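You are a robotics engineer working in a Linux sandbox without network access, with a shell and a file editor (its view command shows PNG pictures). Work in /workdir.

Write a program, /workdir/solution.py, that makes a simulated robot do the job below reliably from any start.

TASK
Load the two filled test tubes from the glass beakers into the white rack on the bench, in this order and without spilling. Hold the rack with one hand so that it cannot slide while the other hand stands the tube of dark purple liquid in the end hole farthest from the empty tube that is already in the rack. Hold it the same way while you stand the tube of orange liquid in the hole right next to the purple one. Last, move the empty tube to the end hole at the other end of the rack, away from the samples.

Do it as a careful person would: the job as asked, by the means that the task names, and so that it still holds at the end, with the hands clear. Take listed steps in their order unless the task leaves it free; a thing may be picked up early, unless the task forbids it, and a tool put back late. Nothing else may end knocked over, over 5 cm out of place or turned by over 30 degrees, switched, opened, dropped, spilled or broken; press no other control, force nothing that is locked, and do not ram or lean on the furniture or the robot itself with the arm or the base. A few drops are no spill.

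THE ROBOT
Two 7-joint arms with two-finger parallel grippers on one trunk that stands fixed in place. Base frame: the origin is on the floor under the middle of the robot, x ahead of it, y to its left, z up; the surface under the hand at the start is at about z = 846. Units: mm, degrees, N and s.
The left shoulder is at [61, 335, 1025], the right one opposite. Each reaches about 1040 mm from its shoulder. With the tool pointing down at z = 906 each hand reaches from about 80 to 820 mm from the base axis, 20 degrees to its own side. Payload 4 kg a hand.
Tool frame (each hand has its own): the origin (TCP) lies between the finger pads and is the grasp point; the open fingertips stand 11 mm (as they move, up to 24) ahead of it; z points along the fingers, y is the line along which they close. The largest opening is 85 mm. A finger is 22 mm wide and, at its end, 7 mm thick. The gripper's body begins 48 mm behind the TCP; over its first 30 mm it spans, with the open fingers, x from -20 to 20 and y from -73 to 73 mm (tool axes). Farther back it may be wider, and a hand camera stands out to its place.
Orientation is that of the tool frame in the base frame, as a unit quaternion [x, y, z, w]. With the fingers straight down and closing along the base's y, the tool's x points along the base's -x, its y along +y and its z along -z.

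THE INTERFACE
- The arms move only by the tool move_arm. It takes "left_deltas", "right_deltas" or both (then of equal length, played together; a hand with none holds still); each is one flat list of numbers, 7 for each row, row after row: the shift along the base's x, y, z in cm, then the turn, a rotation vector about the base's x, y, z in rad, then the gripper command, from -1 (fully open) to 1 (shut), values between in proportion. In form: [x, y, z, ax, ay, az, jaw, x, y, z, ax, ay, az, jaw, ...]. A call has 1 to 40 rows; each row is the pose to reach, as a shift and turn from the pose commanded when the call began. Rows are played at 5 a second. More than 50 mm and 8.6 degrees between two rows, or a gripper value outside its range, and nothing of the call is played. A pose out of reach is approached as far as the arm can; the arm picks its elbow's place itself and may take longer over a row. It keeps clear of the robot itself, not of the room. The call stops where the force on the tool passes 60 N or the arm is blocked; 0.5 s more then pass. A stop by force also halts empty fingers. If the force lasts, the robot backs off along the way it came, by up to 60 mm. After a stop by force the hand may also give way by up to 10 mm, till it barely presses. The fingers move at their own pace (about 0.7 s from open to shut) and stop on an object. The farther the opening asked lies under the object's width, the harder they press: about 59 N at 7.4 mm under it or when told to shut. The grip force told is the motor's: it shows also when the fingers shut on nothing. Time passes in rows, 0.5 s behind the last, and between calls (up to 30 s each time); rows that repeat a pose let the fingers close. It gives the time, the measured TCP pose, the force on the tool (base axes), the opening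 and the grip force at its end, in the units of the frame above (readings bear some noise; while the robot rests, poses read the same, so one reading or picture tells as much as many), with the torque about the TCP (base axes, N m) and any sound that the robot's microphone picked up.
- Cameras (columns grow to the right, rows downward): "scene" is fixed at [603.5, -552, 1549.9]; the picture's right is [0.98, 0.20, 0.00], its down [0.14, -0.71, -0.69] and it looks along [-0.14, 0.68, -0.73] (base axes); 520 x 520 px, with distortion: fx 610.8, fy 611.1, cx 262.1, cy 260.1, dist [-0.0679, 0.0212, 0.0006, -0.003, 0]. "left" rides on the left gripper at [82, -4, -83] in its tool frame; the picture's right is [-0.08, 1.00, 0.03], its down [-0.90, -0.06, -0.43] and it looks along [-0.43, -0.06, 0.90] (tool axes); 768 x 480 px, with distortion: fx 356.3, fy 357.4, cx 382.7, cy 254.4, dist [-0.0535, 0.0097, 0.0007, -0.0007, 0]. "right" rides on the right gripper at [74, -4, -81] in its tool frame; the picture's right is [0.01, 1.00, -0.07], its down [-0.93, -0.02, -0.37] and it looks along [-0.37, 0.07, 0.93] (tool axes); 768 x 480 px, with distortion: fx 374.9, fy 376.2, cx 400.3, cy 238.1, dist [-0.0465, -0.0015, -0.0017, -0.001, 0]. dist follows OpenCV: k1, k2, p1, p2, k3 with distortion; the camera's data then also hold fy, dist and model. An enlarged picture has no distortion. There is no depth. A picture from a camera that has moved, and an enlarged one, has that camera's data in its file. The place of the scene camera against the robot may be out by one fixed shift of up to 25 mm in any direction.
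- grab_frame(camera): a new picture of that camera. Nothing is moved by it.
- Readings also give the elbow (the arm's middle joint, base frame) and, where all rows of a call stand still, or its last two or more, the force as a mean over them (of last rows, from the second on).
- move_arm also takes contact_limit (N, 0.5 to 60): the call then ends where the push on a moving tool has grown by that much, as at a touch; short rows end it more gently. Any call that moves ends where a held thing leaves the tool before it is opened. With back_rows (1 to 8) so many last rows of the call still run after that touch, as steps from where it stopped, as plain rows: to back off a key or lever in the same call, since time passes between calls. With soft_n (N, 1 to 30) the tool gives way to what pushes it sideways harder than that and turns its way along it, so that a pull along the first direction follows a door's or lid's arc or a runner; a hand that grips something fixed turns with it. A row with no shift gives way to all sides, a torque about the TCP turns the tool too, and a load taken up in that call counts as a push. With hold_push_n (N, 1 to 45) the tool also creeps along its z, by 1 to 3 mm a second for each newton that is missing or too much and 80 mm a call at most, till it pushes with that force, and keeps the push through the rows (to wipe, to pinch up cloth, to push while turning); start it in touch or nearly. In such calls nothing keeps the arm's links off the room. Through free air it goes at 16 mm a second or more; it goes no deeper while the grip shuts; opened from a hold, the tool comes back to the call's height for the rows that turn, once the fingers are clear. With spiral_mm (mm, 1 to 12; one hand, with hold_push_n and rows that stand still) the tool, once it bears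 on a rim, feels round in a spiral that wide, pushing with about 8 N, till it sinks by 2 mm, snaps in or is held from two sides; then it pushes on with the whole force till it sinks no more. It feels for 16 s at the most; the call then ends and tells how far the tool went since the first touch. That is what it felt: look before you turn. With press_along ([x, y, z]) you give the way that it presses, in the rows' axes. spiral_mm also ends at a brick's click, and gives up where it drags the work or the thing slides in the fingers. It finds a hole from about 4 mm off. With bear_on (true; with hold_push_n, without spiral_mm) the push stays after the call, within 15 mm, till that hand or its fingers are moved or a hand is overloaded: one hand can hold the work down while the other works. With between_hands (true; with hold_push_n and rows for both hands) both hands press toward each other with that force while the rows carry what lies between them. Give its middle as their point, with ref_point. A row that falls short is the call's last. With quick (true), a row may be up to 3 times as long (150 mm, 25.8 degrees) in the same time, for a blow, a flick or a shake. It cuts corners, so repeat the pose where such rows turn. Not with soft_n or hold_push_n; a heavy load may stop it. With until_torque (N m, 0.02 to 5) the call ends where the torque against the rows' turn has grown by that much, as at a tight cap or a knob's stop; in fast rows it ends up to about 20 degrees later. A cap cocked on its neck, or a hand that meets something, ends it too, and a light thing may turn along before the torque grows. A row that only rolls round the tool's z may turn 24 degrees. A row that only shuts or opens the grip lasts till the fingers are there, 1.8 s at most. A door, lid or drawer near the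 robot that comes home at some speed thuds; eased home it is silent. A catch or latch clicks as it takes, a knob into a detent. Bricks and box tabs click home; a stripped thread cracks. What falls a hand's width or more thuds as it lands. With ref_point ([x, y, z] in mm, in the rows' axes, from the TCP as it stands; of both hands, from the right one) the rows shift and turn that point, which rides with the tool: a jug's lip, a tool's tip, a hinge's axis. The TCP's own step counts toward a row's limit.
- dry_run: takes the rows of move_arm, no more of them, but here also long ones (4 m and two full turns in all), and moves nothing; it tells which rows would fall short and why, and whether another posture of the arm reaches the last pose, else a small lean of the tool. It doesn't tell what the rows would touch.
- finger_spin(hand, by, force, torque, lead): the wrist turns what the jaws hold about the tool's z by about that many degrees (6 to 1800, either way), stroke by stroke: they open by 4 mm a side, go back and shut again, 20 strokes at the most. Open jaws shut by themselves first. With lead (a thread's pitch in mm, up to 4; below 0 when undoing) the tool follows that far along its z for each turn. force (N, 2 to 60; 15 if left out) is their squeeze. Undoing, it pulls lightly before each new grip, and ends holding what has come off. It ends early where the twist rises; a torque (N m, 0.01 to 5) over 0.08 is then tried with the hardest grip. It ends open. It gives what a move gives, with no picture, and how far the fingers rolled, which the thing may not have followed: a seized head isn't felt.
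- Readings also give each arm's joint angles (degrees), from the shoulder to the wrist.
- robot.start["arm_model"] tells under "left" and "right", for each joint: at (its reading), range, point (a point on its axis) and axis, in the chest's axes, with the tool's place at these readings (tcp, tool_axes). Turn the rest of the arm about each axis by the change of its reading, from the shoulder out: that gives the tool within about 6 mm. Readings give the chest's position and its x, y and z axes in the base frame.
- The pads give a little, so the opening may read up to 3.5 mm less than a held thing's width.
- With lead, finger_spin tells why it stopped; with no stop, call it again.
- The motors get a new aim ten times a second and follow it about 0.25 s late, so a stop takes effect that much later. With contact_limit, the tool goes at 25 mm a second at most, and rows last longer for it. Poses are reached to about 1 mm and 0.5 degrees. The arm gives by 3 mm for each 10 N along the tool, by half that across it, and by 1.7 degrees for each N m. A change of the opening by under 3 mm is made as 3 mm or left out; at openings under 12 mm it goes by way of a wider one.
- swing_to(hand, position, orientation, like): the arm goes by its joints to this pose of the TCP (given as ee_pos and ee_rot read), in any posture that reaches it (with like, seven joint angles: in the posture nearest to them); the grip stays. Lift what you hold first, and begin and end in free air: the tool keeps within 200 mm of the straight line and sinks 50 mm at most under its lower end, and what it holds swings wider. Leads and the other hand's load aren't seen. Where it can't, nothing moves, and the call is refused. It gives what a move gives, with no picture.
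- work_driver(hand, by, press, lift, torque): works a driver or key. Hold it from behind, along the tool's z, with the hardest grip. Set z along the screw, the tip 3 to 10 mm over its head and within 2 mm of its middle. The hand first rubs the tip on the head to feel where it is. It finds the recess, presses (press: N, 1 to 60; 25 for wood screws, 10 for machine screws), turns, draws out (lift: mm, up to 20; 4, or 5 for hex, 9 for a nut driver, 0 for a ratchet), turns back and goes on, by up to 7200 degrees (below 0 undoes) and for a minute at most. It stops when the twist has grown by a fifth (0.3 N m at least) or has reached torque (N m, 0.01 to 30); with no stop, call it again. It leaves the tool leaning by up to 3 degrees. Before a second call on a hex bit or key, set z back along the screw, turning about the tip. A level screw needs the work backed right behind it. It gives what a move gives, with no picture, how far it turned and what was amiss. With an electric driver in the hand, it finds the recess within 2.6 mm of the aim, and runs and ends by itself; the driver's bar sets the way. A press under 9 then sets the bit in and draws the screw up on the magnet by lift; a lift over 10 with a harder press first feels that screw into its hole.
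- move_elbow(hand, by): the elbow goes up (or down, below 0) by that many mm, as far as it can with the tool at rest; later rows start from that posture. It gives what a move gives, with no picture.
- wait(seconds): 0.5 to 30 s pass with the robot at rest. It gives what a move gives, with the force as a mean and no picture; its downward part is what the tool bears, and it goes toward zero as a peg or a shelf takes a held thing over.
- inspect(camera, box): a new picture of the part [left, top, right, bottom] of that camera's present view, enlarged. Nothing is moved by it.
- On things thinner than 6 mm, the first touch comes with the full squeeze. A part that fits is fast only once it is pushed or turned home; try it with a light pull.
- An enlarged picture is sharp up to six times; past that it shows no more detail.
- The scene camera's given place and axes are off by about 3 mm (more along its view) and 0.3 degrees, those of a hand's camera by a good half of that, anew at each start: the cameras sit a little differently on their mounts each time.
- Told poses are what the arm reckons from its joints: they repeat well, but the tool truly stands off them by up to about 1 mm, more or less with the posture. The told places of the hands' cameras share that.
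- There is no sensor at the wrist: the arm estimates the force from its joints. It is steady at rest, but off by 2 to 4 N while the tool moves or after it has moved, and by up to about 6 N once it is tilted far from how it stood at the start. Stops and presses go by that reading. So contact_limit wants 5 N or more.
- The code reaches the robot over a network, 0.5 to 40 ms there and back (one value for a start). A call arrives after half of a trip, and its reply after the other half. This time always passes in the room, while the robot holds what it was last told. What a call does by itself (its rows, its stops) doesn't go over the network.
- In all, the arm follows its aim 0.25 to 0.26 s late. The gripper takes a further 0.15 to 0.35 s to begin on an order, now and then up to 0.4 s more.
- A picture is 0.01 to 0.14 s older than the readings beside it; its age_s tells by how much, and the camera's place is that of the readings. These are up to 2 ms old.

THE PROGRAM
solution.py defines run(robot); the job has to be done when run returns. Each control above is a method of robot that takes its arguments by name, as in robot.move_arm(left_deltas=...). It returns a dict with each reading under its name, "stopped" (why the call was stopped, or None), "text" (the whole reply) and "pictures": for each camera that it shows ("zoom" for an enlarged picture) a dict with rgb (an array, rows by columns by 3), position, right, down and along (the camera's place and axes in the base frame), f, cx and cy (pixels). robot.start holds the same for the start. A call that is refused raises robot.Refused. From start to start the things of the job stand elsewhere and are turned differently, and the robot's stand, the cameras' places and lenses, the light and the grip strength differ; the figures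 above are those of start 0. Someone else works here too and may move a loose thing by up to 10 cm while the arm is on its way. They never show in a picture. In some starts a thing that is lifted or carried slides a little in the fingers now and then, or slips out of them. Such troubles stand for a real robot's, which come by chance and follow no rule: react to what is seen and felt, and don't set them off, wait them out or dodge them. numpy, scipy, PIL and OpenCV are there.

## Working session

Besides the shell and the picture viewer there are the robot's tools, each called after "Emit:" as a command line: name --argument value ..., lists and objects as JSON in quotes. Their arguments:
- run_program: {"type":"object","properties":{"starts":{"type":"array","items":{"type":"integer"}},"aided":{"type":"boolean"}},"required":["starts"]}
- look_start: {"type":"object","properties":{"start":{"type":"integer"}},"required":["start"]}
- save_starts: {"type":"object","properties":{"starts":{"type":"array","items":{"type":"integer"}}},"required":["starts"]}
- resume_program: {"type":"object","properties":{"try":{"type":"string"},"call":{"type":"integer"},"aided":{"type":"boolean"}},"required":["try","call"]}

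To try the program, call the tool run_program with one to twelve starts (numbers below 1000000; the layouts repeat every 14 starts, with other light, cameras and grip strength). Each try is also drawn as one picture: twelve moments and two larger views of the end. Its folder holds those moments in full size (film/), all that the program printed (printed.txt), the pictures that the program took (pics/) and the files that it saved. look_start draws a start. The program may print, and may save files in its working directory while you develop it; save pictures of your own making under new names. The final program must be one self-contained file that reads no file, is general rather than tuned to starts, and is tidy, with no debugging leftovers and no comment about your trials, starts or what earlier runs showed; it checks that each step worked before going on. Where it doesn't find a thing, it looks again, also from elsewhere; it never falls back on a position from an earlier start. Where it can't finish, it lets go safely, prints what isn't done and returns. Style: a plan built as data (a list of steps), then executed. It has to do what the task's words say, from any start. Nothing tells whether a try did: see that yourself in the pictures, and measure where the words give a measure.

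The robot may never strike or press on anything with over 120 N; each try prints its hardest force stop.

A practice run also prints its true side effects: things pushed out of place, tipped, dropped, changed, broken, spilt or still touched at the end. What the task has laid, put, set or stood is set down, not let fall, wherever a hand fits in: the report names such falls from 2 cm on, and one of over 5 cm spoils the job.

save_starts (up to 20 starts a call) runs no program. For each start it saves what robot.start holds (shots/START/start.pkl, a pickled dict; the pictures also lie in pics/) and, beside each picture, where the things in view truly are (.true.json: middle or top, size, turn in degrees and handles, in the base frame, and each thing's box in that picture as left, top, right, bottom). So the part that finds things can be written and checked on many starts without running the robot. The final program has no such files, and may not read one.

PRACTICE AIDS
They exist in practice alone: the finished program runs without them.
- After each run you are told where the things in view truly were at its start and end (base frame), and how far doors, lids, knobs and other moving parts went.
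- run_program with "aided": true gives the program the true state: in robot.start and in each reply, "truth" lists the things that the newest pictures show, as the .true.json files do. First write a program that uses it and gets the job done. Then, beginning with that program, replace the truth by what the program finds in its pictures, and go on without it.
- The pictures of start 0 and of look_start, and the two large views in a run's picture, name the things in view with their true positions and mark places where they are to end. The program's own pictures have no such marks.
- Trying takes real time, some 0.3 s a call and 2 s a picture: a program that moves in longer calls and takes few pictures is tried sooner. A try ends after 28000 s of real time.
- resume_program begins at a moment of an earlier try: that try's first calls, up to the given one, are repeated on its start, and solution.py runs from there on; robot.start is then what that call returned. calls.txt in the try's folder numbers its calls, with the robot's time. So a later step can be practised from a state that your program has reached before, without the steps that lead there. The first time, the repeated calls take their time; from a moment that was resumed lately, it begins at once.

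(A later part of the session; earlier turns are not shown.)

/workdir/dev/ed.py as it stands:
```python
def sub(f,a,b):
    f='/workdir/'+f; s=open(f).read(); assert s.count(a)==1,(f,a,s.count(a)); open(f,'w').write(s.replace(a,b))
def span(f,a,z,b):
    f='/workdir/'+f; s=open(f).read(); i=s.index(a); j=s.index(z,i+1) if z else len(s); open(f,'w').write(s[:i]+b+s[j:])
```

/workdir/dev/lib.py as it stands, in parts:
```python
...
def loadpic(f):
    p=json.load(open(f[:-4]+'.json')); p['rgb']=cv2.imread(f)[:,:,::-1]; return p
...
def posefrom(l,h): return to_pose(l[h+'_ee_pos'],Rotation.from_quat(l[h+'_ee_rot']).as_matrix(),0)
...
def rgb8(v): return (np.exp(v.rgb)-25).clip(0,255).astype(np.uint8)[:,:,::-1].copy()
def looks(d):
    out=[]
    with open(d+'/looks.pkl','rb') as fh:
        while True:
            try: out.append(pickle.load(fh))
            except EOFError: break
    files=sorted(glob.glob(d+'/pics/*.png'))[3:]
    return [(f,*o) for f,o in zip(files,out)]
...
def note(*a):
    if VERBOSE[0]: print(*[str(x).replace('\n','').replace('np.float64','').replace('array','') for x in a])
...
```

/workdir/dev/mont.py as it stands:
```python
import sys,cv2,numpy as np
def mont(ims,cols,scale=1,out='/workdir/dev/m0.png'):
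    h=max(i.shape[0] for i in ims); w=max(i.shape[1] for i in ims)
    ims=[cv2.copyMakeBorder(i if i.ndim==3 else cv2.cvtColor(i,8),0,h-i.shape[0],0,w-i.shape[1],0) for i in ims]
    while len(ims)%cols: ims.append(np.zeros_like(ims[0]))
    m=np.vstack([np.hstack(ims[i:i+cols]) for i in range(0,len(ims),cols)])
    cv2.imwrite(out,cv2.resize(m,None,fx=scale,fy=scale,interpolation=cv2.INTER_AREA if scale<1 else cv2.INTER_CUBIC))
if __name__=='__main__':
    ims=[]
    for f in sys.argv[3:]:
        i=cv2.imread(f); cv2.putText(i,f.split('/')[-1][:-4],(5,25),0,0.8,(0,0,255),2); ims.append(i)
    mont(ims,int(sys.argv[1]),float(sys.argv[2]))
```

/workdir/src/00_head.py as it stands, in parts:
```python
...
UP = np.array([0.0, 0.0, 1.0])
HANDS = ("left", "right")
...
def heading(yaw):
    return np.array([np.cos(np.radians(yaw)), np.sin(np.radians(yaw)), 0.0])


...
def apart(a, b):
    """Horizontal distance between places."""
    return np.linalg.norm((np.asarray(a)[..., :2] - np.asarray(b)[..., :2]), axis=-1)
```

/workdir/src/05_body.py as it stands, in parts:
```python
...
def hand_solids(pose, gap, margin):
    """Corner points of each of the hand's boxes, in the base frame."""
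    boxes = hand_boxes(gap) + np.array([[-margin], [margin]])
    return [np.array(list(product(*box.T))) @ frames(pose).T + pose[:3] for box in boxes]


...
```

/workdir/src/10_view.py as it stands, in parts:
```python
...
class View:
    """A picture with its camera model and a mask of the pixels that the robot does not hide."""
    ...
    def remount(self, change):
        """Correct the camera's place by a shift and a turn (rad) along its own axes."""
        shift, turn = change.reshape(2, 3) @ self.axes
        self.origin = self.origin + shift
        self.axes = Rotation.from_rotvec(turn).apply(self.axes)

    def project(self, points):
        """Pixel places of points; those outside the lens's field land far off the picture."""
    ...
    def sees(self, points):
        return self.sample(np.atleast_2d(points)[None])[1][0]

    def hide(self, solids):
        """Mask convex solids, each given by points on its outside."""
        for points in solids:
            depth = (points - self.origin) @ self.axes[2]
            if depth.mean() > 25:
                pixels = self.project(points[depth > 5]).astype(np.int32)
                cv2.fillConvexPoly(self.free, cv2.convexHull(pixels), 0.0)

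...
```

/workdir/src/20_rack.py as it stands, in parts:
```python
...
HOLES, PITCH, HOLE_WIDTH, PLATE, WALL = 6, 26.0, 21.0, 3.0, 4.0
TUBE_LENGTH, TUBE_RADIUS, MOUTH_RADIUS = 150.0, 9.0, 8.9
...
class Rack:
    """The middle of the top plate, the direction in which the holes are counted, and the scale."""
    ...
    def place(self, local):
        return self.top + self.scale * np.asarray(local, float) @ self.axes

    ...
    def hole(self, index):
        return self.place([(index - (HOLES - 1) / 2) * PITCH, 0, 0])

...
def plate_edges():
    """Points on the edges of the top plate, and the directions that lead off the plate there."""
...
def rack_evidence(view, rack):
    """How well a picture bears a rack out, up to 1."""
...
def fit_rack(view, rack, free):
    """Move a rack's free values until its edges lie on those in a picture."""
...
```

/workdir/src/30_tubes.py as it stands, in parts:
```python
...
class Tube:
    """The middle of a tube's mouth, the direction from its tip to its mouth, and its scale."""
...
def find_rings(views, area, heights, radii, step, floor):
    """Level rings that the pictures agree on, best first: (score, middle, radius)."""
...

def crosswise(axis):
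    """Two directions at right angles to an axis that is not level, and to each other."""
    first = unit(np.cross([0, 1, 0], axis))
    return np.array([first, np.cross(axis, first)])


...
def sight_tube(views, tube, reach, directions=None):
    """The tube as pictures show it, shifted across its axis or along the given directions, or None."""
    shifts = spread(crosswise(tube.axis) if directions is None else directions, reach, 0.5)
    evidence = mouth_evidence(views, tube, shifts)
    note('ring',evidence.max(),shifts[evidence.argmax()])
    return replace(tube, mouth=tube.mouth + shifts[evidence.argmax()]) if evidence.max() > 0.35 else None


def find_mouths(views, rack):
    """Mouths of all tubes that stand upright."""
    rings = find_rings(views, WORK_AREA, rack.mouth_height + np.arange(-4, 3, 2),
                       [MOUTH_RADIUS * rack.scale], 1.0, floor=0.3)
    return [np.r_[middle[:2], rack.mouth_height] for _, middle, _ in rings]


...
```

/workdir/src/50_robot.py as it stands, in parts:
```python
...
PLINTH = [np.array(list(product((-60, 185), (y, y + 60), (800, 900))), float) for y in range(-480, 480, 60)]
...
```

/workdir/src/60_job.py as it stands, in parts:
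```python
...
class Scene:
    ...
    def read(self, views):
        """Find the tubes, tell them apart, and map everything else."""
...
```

```bash
cd /workdir && ls runs; ls runs/009_start13; cut -c1-230 runs/009_start13/log.txt | sed -n 38,150p
```

```text
002_start0
003_start3
004_start6
005_start0
005_start12
005_start4
005_start8
005_start9
006_start3
006_start9
007_start0
007_start1
007_start10
007_start11
007_start12
007_start13
007_start2
007_start4
007_start5
007_start6
007_start7
007_start8
008_start0
009_start10
009_start12
009_start13
009_start14
009_start15
009_start19
009_start6
009_start7
009_start8
calls.txt
film
film.png
log.txt
looks.pkl
pics
printed.txt
scene33.pkl
solution.py
start.pkl
tube [ 612. -121. 1006.37] purple [0.36 0.37 0.34]
tube [ 383. 154. 1006.37] None [0.08 0.08 0.08]
tube [ 576. -257. 1006.37] orange [-0.23 -0.04 0.26]
[Beaker(rim=([ 612.5 , -120. , 947.49]), radius=np.int64(36)), Beaker(rim=([ 575. , -257.5 , 951.49]), radius=np.int64(36))]
== hold the rack
holds ((0.303), 'left', Hold(pads=(79.0, 0, -11), yaw=180, tilt=30, width=44.0)) ((0.605), 'left', Hold(pads=(79.0, 0, -11), yaw=180, tilt=40, width=44.0)) ((0.617), 'left', Hold(pads=(79.0, 0, -11), yaw=180, tilt=20, width=44.0))
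route left [[ 430. 330. 1200. -0. 12. 0.] [ 430. 330. 1200. -0. 12. 0.] [ 438. 269. 1113. -65. 19. 0.] [ 444. 228. 1093. -137. 27. 0.] [ 451. 177. 982. -161. 30. 0.] [ 451. 177. 982. -161. 30. 0.]]
 # 34 move_arm 61.4 ('l', [437.0, 274.3, 1122.2], 64.4, [-0.4, 0.9, 1.2], [-31, 3, -28, 92, -15, 76, 64]) 
 # 35 move_arm 63.7 ('l', [442.4, 239.2, 1099.4], 64.4, [-0.1, 1.5, 1.0], [-28, 22, -38, 79, -10, 91, 109]) 
 # 36 move_elbow 64.9 ('l', [442.3, 239.8, 1099.4], 64.4, [-0.5, 1.4, 1.1], [-22, 20, -27, 79, -13, 92, 113]) left hand out of reach, approached as far as the arm can: row 1
 # 37 move_elbow 65.7 ('l', [442.4, 239.8, 1099.4], 64.4, [-0.5, 1.4, 1.3], [-22, 20, -27, 79, -13, 92, 113]) left hand out of reach, approached as far as the arm can: row 1
 # 38 move_arm 68.0 ('l', [451.1, 176.5, 981.1], 64.4, [0.5, 1.4, 1.2], [-6, 41, -33, 73, 1, 93, 136]) 
 # 39 move_elbow 69.5 ('l', [451.1, 177.0, 981.5], 64.4, [0.4, 1.1, 0.9], [4, 37, -10, 73, -9, 94, 147]) left hand out of reach, approached as far as the arm can: row 1
 # 40 grab_frame left 
seen Rack(x=(369.800), y=(147.569), z=(922.814), yaw=(18.875), scale=(1.057))
 # 41 move_arm 70.5 ('l', [449.5, 175.1, 961.6], 64.4, [-0.4, 1.0, 1.0], [5, 38, -11, 75, -9, 91, 147]) 
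 # 42 move_arm 73.0 ('l', [449.9, 174.8, 914.7], 64.4, [0.4, 1.0, 0.3], [5, 41, -10, 79, -9, 85, 149]) 
 # 43 move_arm 73.7 ('l', [451.0, 174.9, 914.3], 64.4, [-0.5, 1.6, -0.3], [5, 41, -10, 79, -9, 85, 149]) 
 # 44 move_arm 76.1 ('l', [451.1, 175.2, 914.3], 46.4, [-0.2, 1.1, -0.4], [5, 41, -10, 79, -9, 85, 149]) [('rack', 369, 148, 884, 0, 18.0), ('tube', 383, 152, 928, 0)]
 # 45 grab_frame left 
== stand the purple tube in the far end hole
way purple 0.004 Grip(tilt=20, lead=0) [ 610.36 -121.95 990.59 30. 20. 0. ] [303.17 124.27 990.59 33.88 20. 0. ] right
route right [[ 430. -330. 1201. 0. 12. -0.] [ 430. -330. 1201. 0. 12. -0.] [ 502. -247. 1144. 12. 15. -0.] [ 564. -175. 1093. 26. 19. -0.] [ 610. -122. 1059. 30. 20. 0.] [ 610. -122. 1059. 30. 20. 0.]]
 # 46 move_arm 80.3 ('r', [518.5, -228.2, 1131.1], 44.1, [-0.9, -1.5, 0.8], [15, 9, 4, 82, -2, 71, 4]) [('tube', 382, 152, 928, 0)]
 # 47 move_arm 82.2 ('r', [610.2, -121.9, 1058.1], 44.1, [-0.4, -0.9, 0.9], [18, 24, 0, 76, -4, 59, 13]) [('rack', 370, 148, 884, 0, 18.0), ('tube', 383, 152, 928, 0)]
 # 48 grab_frame right 
mouth [ 612.4 -121. 1006.37] [ 612. -121. 1006.37]
 # 49 move_arm 83.3 ('r', [610.1, -122.1, 1040.4], 44.1, [-0.6, -0.2, 3.1], [18, 25, 0, 78, -4, 56, 13]) [('rack', 369, 148, 884, 0, 18.0)]
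 # 50 move_arm 85.8 ('r', [611.2, -122.0, 990.9], 44.1, [-0.3, -1.3, 2.8], [18, 27, 0, 84, -4, 48, 14]) 
 # 51 move_arm 86.5 ('r', [611.2, -122.0, 990.8], 44.1, [-0.6, -1.2, 2.7], [18, 27, 0, 84, -4, 48, 14]) 
 # 52 grab_frame right 
 # 53 move_arm 88.5 ('r', [611.2, -122.0, 990.8], 18.8, [-0.7, -1.3, 2.7], [18, 27, 0, 84, -4, 48, 14]) 
 # 54 grab_frame right 
held Tube(mouth=([ 6.79, -0. , -14.1 ]), axis=([ 0.34, -0. , -0.94]), scale=(1.057))
 # 55 move_arm 91.3 ('r', [610.5, -122.4, 1114.9], 18.8, [0.4, -0.7, 0.3], [18, 23, 0, 66, -4, 69, 12]) [('tube', 610, -123, 1052, 0)]
 # 56 grab_frame right 
route right [[ 611. -122. 1115. 30. 20. 0.] [ 611. -122. 1213. 30. 20. 0.] [ 488. -24. 1213. 32. 20. 0.] [ 358. 80. 1213. 33. 20. 0.] [ 303. 124. 1213. 34. 20. 0.] [ 303. 124. 1084. 34. 20. 0.]]
 # 57 move_arm 94.0 ('r', [548.8, -72.6, 1213.5], 18.8, [0.4, -1.9, 1.0], [26, 20, -1, 54, 0, 85, 3]) [('tube', 549, -73, 1150, 0)]
 # 58 move_arm 96.1 ('r', [429.4, 23.0, 1212.9], 18.8, [1.2, -1.0, 0.1], [42, 14, -5, 63, 6, 83, -14]) [('tube', 429, 23, 1150, 0)]
 # 59 move_arm 98.2 ('r', [317.1, 113.5, 1213.5], 18.8, [-1.0, -1.5, -0.2], [59, 16, -10, 60, 14, 87, -33]) [('rack', 370, 148, 884, 0, 18.0), ('tube', 317, 113, 1150, 0)]
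 # 60 move_arm 100.3 ('r', [302.9, 123.9, 1083.6], 18.0, [-0.1, -0.9, 0.1], [62, 16, -8, 84, 15, 64, -40]) [('rack', 369, 148, 884, 0, 18.0), ('tube', 302, 124, 1020, 1)]
 # 61 grab_frame right 
seen Rack(x=(370.685), y=(148.723), z=(922.814), yaw=(18.732), scale=(1.057))
 # 62 move_arm 101.0 ('r', [304.5, 124.6, 1083.5], 18.0, [-0.8, -0.7, -0.1], [62, 16, -8, 83, 15, 64, -40]) [('tube', 304, 125, 1021, 1)]
 # 63 move_arm 101.7 ('r', [303.0, 125.1, 1084.8], 18.0, [-0.1, -0.5, -0.8], [62, 16, -8, 83, 14, 64, -40]) [('tube', 302, 125, 1022, 0)]
 # 64 move_arm 102.5 ('r', [304.1, 123.8, 1083.5], 18.0, [0.5, 0.6, -0.4], [61, 16, -8, 83, 14, 64, -40]) [('tube', 303, 124, 1021, 0)]
 # 65 move_arm 103.2 ('r', [303.5, 125.1, 1083.7], 18.0, [0.4, -0.2, 0.7], [62, 16, -8, 83, 15, 64, -40]) [('tube', 303, 125, 1021, 1)]
 # 66 move_arm 109.0 ('r', [303.9, 124.4, 990.6], 18.0, [-1.2, -1.2, 1.8], [63, 20, -7, 96, 18, 48, -46]) stopped in row 25 (right hand): the force on the tool changed by as much as was asked; the commanded pose now lies on the ro
short -0.200
 # 67 move_arm 110.5 ('r', [303.9, 124.4, 990.6], 31.6, [-1.5, -1.1, 1.3], [63, 20, -7, 96, 18, 48, -46]) 
 # 68 move_arm 112.2 ('r', [303.3, 124.0, 1058.8], 31.6, [0.0, -1.1, -2.1], [62, 17, -8, 87, 16, 60, -42]) [('tube', 304, 125, 928, 0)]
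 # 69 grab_frame right 
placed [ 305.75 125.93 1006.37] [ 304.75 125.33 1006.37]
== keep holding the rack
== stand the orange tube next to it
way orange 0.242 Grip(tilt=12, lead=-4) [ 578.75 -256.26 990.8 15. 12. 0. ] [333.46 135.14 990.8 18.88 12. 0. ] right
route right [[ 304. 124. 1059. 34. 20. -0.] [ 304. 124. 1059. 34. 20. -0.] [ 414. -28. 1059. 26. 17. -0.] [ 538. -200. 1059. 18. 13. -0.] [ 579. -256. 1059. 15. 12. 0.] [ 579. -256. 1059. 15. 12. 0.]]
 # 70 move_arm 117.1 ('r', [445.0, -71.4, 1058.3], 44.4, [0.1, 1.2, 0.3], [35, 10, 0, 94, 3, 59, -13]) [('tube', 304, 124, 928, 0)]
 # 71 move_arm 119.6 ('r', [578.9, -256.5, 1058.6], 44.4, [-0.7, -0.6, -0.6], [11, 21, 7, 79, -5, 68, 11]) 
 # 72 grab_frame right 
mouth [ 575.6 -257.4 1006.37] [ 576. -257. 1006.37]
 # 73 move_arm 120.8 ('r', [577.6, -256.3, 1040.9], 44.4, [-0.3, -0.5, 1.3], [11, 21, 7, 82, -4, 64, 11]) 
 # 74 move_arm 123.5 ('r', [578.2, -256.3, 991.1], 44.4, [-0.1, -0.5, 2.5], [11, 23, 6, 88, -5, 56, 11]) 
 # 75 move_arm 124.2 ('r', [578.2, -256.4, 991.6], 44.4, [0.0, -0.8, 2.7], [11, 23, 6, 88, -5, 56, 11]) 
 # 76 grab_frame right 
 # 77 move_arm 126.2 ('r', [578.2, -256.4, 991.3], 18.3, [0.4, -0.8, 3.6], [11, 23, 6, 88, -5, 56, 11]) 
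 # 78 grab_frame right 
held Tube(mouth=([ 0.46, 0. , -15.32]), axis=([ 0.21, 0. , -0.98]), scale=(1.057))
 # 79 move_arm 129.0 ('r', [578.1, -257.2, 1118.0], 18.3, [-0.8, -0.3, -0.8], [11, 20, 6, 69, -4, 78, 10]) [('tube', 573, -259, 1055, 0)]
 # 80 grab_frame right 
route right [[ 578. -257. 1118. 15. 12. 0.] [ 578. -257. 1213. 15. 12. 0.] [ 480. -100. 1213. 17. 12. 0.] [ 371. 76. 1213. 18. 12. 0.] [ 333. 135. 1084. 19. 12. 0.] [ 333. 135. 1084. 19. 12. 0.]]
 # 81 move_arm 132.0 ('r', [539.4, -194.4, 1213.5], 18.0, [-0.2, -0.9, 0.7], [20, 18, 8, 54, -3, 95, 1]) [('tube', 535, -196, 1151, 0)]
 # 82 move_arm 134.4 ('r', [450.8, -51.3, 1213.2], 18.0, [-0.7, -2.0, 1.4], [39, 16, 2, 57, 3, 95, -19]) [('tube', 446, -53, 1151, 0)]
 # 83 move_arm 136.9 ('r', [365.4, 82.8, 1197.7], 18.0, [-0.8, -0.7, -0.8], [57, 22, -1, 51, 8, 96, -38]) [('tube', 361, 82, 1135, 0)]
 # 84 move_arm 139.0 ('r', [333.4, 135.8, 1083.6], 18.0, [-0.6, -1.5, 2.4], [62, 25, -2, 68, 9, 78, -47]) [('tube', 329, 134, 1021, 0)]
 # 85 grab_frame right 
seen None
 # 86 move_arm 139.9 ('r', [333.8, 134.8, 1084.9], 18.0, [-0.9, -0.1, 1.6], [63, 25, -2, 68, 10, 78, -47]) [('tube', 330, 133, 1022, 1)]
 # 87 move_arm 140.6 ('r', [334.5, 135.4, 1083.8], 18.0, [-1.1, 0.0, 1.2], [62, 25, -2, 68, 9, 78, -47]) [('tube', 330, 134, 1021, 0)]
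 # 88 move_arm 141.3 ('r', [333.3, 135.5, 1084.6], 18.0, [-0.5, -0.2, 1.2], [62, 25, -2, 67, 9, 78, -47]) [('tube', 329, 134, 1022, 0)]
 # 89 move_arm 142.0 ('r', [333.9, 134.6, 1084.7], 18.0, [-0.7, 0.4, 1.0], [62, 25, -2, 68, 10, 78, -47]) [('tube', 330, 133, 1022, 1)]
 # 90 move_arm 147.8 ('r', [334.2, 135.7, 990.4], 18.0, [-1.4, -0.2, 3.4], [62, 27, -2, 81, 11, 62, -50]) stopped in row 25 (right hand): the force on the tool changed by as much as was asked; the commanded pose now lies on the ro
short -0.908
 # 91 move_arm 149.3 ('r', [334.2, 135.7, 990.5], 31.6, [-1.5, -0.1, 3.6], [62, 27, -2, 81, 11, 62, -50]) [('rack', 369, 148, 884, 0, 18.0), ('tube', 333, 133, 928, 2)]
 # 92 move_arm 151.0 ('r', [333.4, 135.4, 1058.4], 31.6, [0.2, -0.2, -0.2], [62, 25, -3, 72, 10, 74, -48]) [('rack', 370, 148, 884, 0, 18.0), ('tube', 332, 133, 928, 1)]
 # 93 grab_frame right [('tube', 332, 134, 928, 1)]
placed [ 333.77 134.02 1006.37] [ 330.77 134.22 1006.37]
== let go of the rack
route right [[ 334. 136. 1058. 19. 12. -0.] [ 334. 136. 1058. 19. 12. -0.] [ 372. -51. 1114. 11. 12. -0.] [ 416. -261. 1177. 3. 12. -0.] [ 430. -330. 1198. 0. 12. 0.] [ 430. -330. 1198. 0. 12. 0.]]
 # 94 move_arm 153.5 ('r', [366.9, -28.0, 1107.6], 31.6, [0.1, 1.3, 1.4], [49, 8, 0, 87, 7, 74, -38]) [('rack', 369, 148, 884, 0, 18.0), ('tube', 331, 134, 928, 0)]
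 # 95 move_arm 155.4 ('r', [401.2, -191.7, 1156.1], 31.6, [-0.2, 1.4, 0.3], [35, -1, 9, 88, 4, 81, -20]) 
 # 96 move_arm 157.3 ('r', [429.7, -330.2, 1198.1], 31.6, [-2.0, -0.5, 0.8], [22, -1, 22, 81, 0, 88, 0]) [('rack', 370, 148, 884, 0, 18.0)]
 # 97 move_arm 159.0 ('l', [451.2, 175.2, 914.4], 64.4, [0.2, 1.0, -0.1], [5, 41, -10, 79, -9, 85, 149]) [('tube', 304, 125, 928, 0)]
 # 98 move_arm 160.7 ('l', [451.2, 175.8, 982.6], 64.4, [-1.0, 1.5, 0.0], [4, 37, -11, 73, -9, 94, 147]) 
route left [[ 451. 175. 982. -161. 30. -0.] [ 451. 175. 982. -161. 30. -0.] [ 443. 237. 1153. -97. 23. -0.] [ 437. 279. 1166. -24. 15. -0.] [ 430. 330. 1198. 0. 12. 0.] [ 430. 330. 1198. 0. 12. 0.]]
 # 99 move_arm 163.4 ('l', [444.9, 225.3, 1119.5], 64.4, [-0.4, 0.9, 0.4], [-3, 15, -2, 79, -22, 93, 111]) 
 # 100 move_arm 165.7 ('l', [439.2, 263.1, 1161.7], 64.4, [1.6, 0.0, -0.9], [0, 0, 1, 87, -13, 81, 52]) 
 # 101 move_arm 168.0 ('l', [429.6, 330.3, 1198.3], 64.4, [-0.9, -0.9, -1.9], [0, 0, 0, 80, 0, 88, 0]) 
== move the empty tube to the other end hole
way empty 0.004 Grip(tilt=28, lead=0) [382.81 154.62 990.28 -90. 28. -0. ] [434.68 172.41 990.28 -86.12 28. 0. ] left
route left [[ 430. 330. 1198. -0. 12. -0.] [ 430. 330. 1198. -0. 12. -0.] [ 411. 260. 1142. -36. 18. -0.] [ 398. 212. 1093. -77. 26. -0.] [ 383. 155. 1058. -90. 28. -0.] [ 383. 155. 1058. -90. 28. -0.]]
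 # 102 move_arm 172.5 ('l', [406.8, 242.7, 1126.2], 44.4, [0.2, 0.5, 0.2], [4, -5, 3, 100, -16, 71, 52]) 
 # 103 move_arm 174.6 ('l', [382.9, 154.4, 1057.9], 44.4, [-0.7, 1.5, 0.3], [7, 4, 2, 106, -30, 69, 96]) 
 # 104 grab_frame left 
mouth [ 383.61 152.82 1006.37] [ 382.81 152.02 1006.37]
 # 105 move_arm 175.7 ('l', [383.2, 155.9, 1039.9], 44.4, [-0.7, 1.0, 2.3], [7, 5, 2, 109, -30, 66, 98]) 
 # 106 move_arm 178.2 ('l', [383.8, 155.4, 989.8], 44.4, [-0.5, 0.7, 1.2], [6, 8, 2, 115, -34, 57, 104]) 
 # 107 move_arm 178.9 ('l', [383.5, 155.4, 990.1], 44.4, [-0.3, 0.5, 0.8], [6, 9, 2, 115, -33, 58, 104]) 
 # 108 grab_frame left 
 # 109 move_arm 181.0 ('l', [383.4, 155.5, 990.8], 18.3, [-0.8, 0.9, 0.8], [6, 8, 2, 115, -33, 58, 104]) 
 # 110 grab_frame left 
held Tube(mouth=([ 9.7 , -0. , -12.48]), axis=([ 0.47, 0. , -0.88]), scale=(1.057))
 # 111 move_arm 183.4 ('l', [382.7, 156.3, 1090.1], 18.3, [-0.2, 1.4, -0.5], [7, 2, 2, 102, -29, 74, 93]) [('tube', 383, 153, 1027, 0)]
```

```bash
cd /workdir && cat dev/s8.py; python3 - <<'E'
import sys; sys.path.insert(0,'dev')
from ed import *
s=open('src/30_tubes.py').read()
i=s.index('def crosswise'); j=s.index('def find_mouths')
open('dev/leaning_parts.txt','w').write(s[i:j])
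span('src/30_tubes.py','def crosswise','def find_mouths','''def sight_tube(view, tube, reach):
    """An upright tube as one picture shows it near where it is expected, or None."""
    area = tube.mouth[:2] - reach - 14, tube.mouth[:2] + reach + 14
    radii = MOUTH_RADIUS * tube.scale * np.array([0.96, 1.0, 1.04])
    rings = find_rings([view], area, [tube.mouth[2]], radii, 0.4, floor=0.35)
    note('ring',[(r[0],r[1]-tube.mouth) for r in rings[:2]])
    return next((replace(tube, mouth=middle) for _, middle, _ in rings if apart(middle, tube.mouth) < reach), None)


''')
E
cat > dev/s11.py <<'E'
from lib import *
def tubesolid(t,margin=2):
    ring=np.array([heading(y) for y in range(0,360,30)])*(TUBE_RADIUS*t.scale+margin)
    return np.r_[t.mouth+ring,t.tip+ring]
ims=[]
for d in sorted(glob.glob('/workdir/runs/009_*')):
    L=open(d+'/log.txt').read().split('\n'); ns=[int(L[i-1].split()[1]) for i,l in enumerate(L) if l.startswith('seen')]
    S=pickle.load(open(glob.glob(d+'/scene*.pkl')[0],'rb')); rack=Rack(*S['rack'])
    for f,n,c,l,t in looks(d):
        if n not in ns: continue
        v=View(loadpic(f),c); v.remount(S['m'][c]); v.hide(PLINTH)
        for h in HANDS: v.hide(hand_solids(posefrom(l,h),l[h+'_finger_gap'],1.0 if h==c else 5.0))
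        e0=rack_evidence(v,rack)
        for x in t:
            if x['name']=='test tube':
                tb=Tube(np.array(x['centre'])+UP*75*rack.scale,UP,rack.scale); P=tubesolid(tb); P[:,2]=np.maximum(P[:,2],rack.z); v.hide([P])
        e1=rack_evidence(v,rack); vis=v.sees(rack.place(plate_edges()[0])).sum()
        r2=fit_rack(v,fit_rack(v,rack,('x','y','yaw')),('x','y','z','yaw')); e2=rack_evidence(v,r2)
        al=[rack_evidence(v,Rack(*r2.place([k*PITCH,0,0]),r2.yaw,r2.scale)) for k in (-1,1)]
        print(d[-7:],n,c[0],'vis',vis,'e %.2f %.2f fit %.2f alias %.2f %.2f'%(e0,e1,e2,*al),'shift %.1f dz %.1f'%(max(apart(r2.hole(k),rack.hole(k)) for k in (0,5)),r2.z-rack.z))
        if e2<0.7:
            im=rgb8(v); im[v.free<0.5]//=2
            for p in v.project(rack.place(plate_edges()[0])): cv2.circle(im,tuple(int(a) for a in p),1,(0,0,255),-1)
            cv2.imwrite('/workdir/dev/t%d.png'%len(ims),im); ims.append('/workdir/dev/t%d.png'%len(ims))
print(ims)
E
cd dev && python3 s11.py
```

```text
from lib import *
import re
for d in sorted(sum((glob.glob('/workdir/runs/'+a+'*') for a in sys.argv[1:]),[])):
    D=pickle.load(open(sorted(glob.glob(d+'/scene*.pkl'))[0],'rb')); r=Rack(*D['rack']); ns=[int(x) for x in re.findall(r'# (\d+) grab.*\nseen',open(d+'/log.txt').read())]; out=[]
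    for f,n,c,l,T in looks(d):
        if n in ns:
            v=maskedview(f,c,l); v.remount(D['m'][c]); t=[t for t in T if t['name']=='test tube rack'][0]; tp=np.array(t['centre'])+UP*t['size'][2]/2
            a=fit_rack(v,r,("x","y","yaw")); b=fit_rack(v,a,("x","y","yaw","z"))
            out.append('| %.1f %.1f %.1f dz%.1f e%.2f n%d'%(apart(r.top,tp),apart(a.top,tp),apart(b.top,tp),b.z-tp[2],rack_evidence(v,b),v.sees(r.place(plate_edges()[0])).sum()))
    print(d[-7:],'dz %.1f'%(r.z-tp[2]),*out)
start10 41 l vis 110 e 0.74 0.82 fit 1.00 alias 0.76 0.68 shift 1.7 dz 1.3
start10 61 r vis 75 e 0.81 0.92 fit 0.97 alias 0.83 0.85 shift 1.1 dz 2.4
start10 89 r vis 36 e 0.56 0.66 fit 0.70 alias 0.66 0.66 shift 0.8 dz 2.4
start10 118 r vis 101 e 0.80 1.00 fit 1.00 alias 0.83 0.95 shift 1.6 dz 1.5
start12 41 l vis 95 e 0.43 0.53 fit 1.00 alias 0.70 0.84 shift 1.9 dz 0.9
start12 65 r vis 17 e 0.58 0.26 fit 0.24 alias 0.22 0.00 shift 1.2 dz 0.2
start12 90 r vis 19 e 0.33 0.30 fit 0.24 alias 0.12 0.12 shift 2.1 dz 1.0
start12 116 l vis 86 e 0.84 1.00 fit 1.00 alias 0.90 0.95 shift 0.4 dz -0.5
start13 40 l vis 81 e 0.57 0.74 fit 1.00 alias 0.84 0.71 shift 2.1 dz -0.7
start13 61 r vis 90 e 0.89 1.00 fit 1.00 alias 0.95 0.93 shift 1.4 dz 1.3
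start13 85 r vis 50 e 0.51 0.92 fit 0.96 alias 0.96 0.92 shift 2.0 dz 0.6
start13 114 l vis 79 e 0.70 0.88 fit 1.00 alias 0.91 0.88 shift 2.4 dz 0.1
start14 37 l vis 97 e 0.76 1.00 fit 1.00 alias 0.64 0.70 shift 1.0 dz 0.3
start14 59 r vis 19 e 0.39 0.34 fit 0.32 alias 0.16 0.03 shift 0.7 dz 0.1
start14 81 r vis 26 e 0.39 0.50 fit 0.48 alias 0.41 0.20 shift 1.9 dz 0.2
start14 105 l vis 99 e 0.84 1.00 fit 1.00 alias 0.87 0.86 shift 0.3 dz 0.3
start15 41 l vis 111 e 0.89 0.99 fit 1.00 alias 0.67 0.68 shift 1.6 dz -0.1
start15 63 r vis 83 e 0.83 1.00 fit 1.00 alias 0.96 0.80 shift 0.6 dz 0.5
start15 84 r vis 67 e 0.81 1.00 fit 1.00 alias 1.00 0.96 shift 0.4 dz -1.0
start15 113 r vis 20 e 0.68 0.38 fit 0.38 alias 0.01 0.23 shift 0.6 dz -1.3
start19 39 l vis 81 e 0.69 0.93 fit 0.99 alias 0.75 0.69 shift 1.8 dz -0.4
start19 59 r vis 79 e 0.79 0.94 fit 0.94 alias 0.91 0.94 shift 0.9 dz 1.1
start19 80 r vis 64 e 0.78 1.00 fit 1.00 alias 1.00 0.96 shift 1.2 dz 0.7
start19 105 r vis 95 e 0.85 0.99 fit 1.00 alias 0.88 0.96 shift 1.1 dz 0.5
_start6 41 l vis 82 e 0.79 0.99 fit 0.98 alias 0.72 0.69 shift 0.6 dz 0.1
_start6 64 r vis 28 e 0.75 0.50 fit 0.49 alias 0.28 0.20 shift 3.8 dz 31.3
_start6 87 r vis 32 e 0.35 0.52 fit 0.44 alias 0.39 0.19 shift 2.3 dz -0.2
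_start6 114 l vis 98 e 0.82 1.00 fit 1.00 alias 0.89 0.97 shift 1.4 dz 0.2
_start7 41 l vis 82 e 0.73 0.89 fit 0.91 alias 0.75 0.63 shift 1.0 dz -0.5
_start7 60 r vis 15 e 0.41 0.20 fit 0.24 alias 0.08 0.02 shift 1.6 dz 3.3
_start7 87 r vis 31 e 0.25 0.56 fit 0.49 alias 0.32 0.24 shift 3.9 dz -0.5
_start7 112 l vis 98 e 0.85 0.99 fit 0.99 alias 0.84 0.92 shift 0.7 dz -0.2
_start8 38 l vis 133 e 0.30 0.30 fit 1.00 alias 0.72 0.74 shift 2.8 dz -1.2
_start8 63 r vis 64 e 0.78 0.99 fit 0.99 alias 0.54 0.64 shift 0.3 dz 0.1
_start8 87 r vis 89 e 0.80 0.98 fit 0.99 alias 0.87 0.71 shift 1.3 dz 0.4
_start8 117 r vis 64 e 0.91 1.00 fit 1.00 alias 0.84 0.55 shift 0.8 dz 0.3
['/workdir/dev/t0.png', '/workdir/dev/t1.png', '/workdir/dev/t2.png', '/workdir/dev/t3.png', '/workdir/dev/t4.png', '/workdir/dev/t5.png', '/workdir/dev/t6.png', '/workdir/dev/t7.png', '/workdir/dev/t8.png', '/workdir/dev/t9.png']
```

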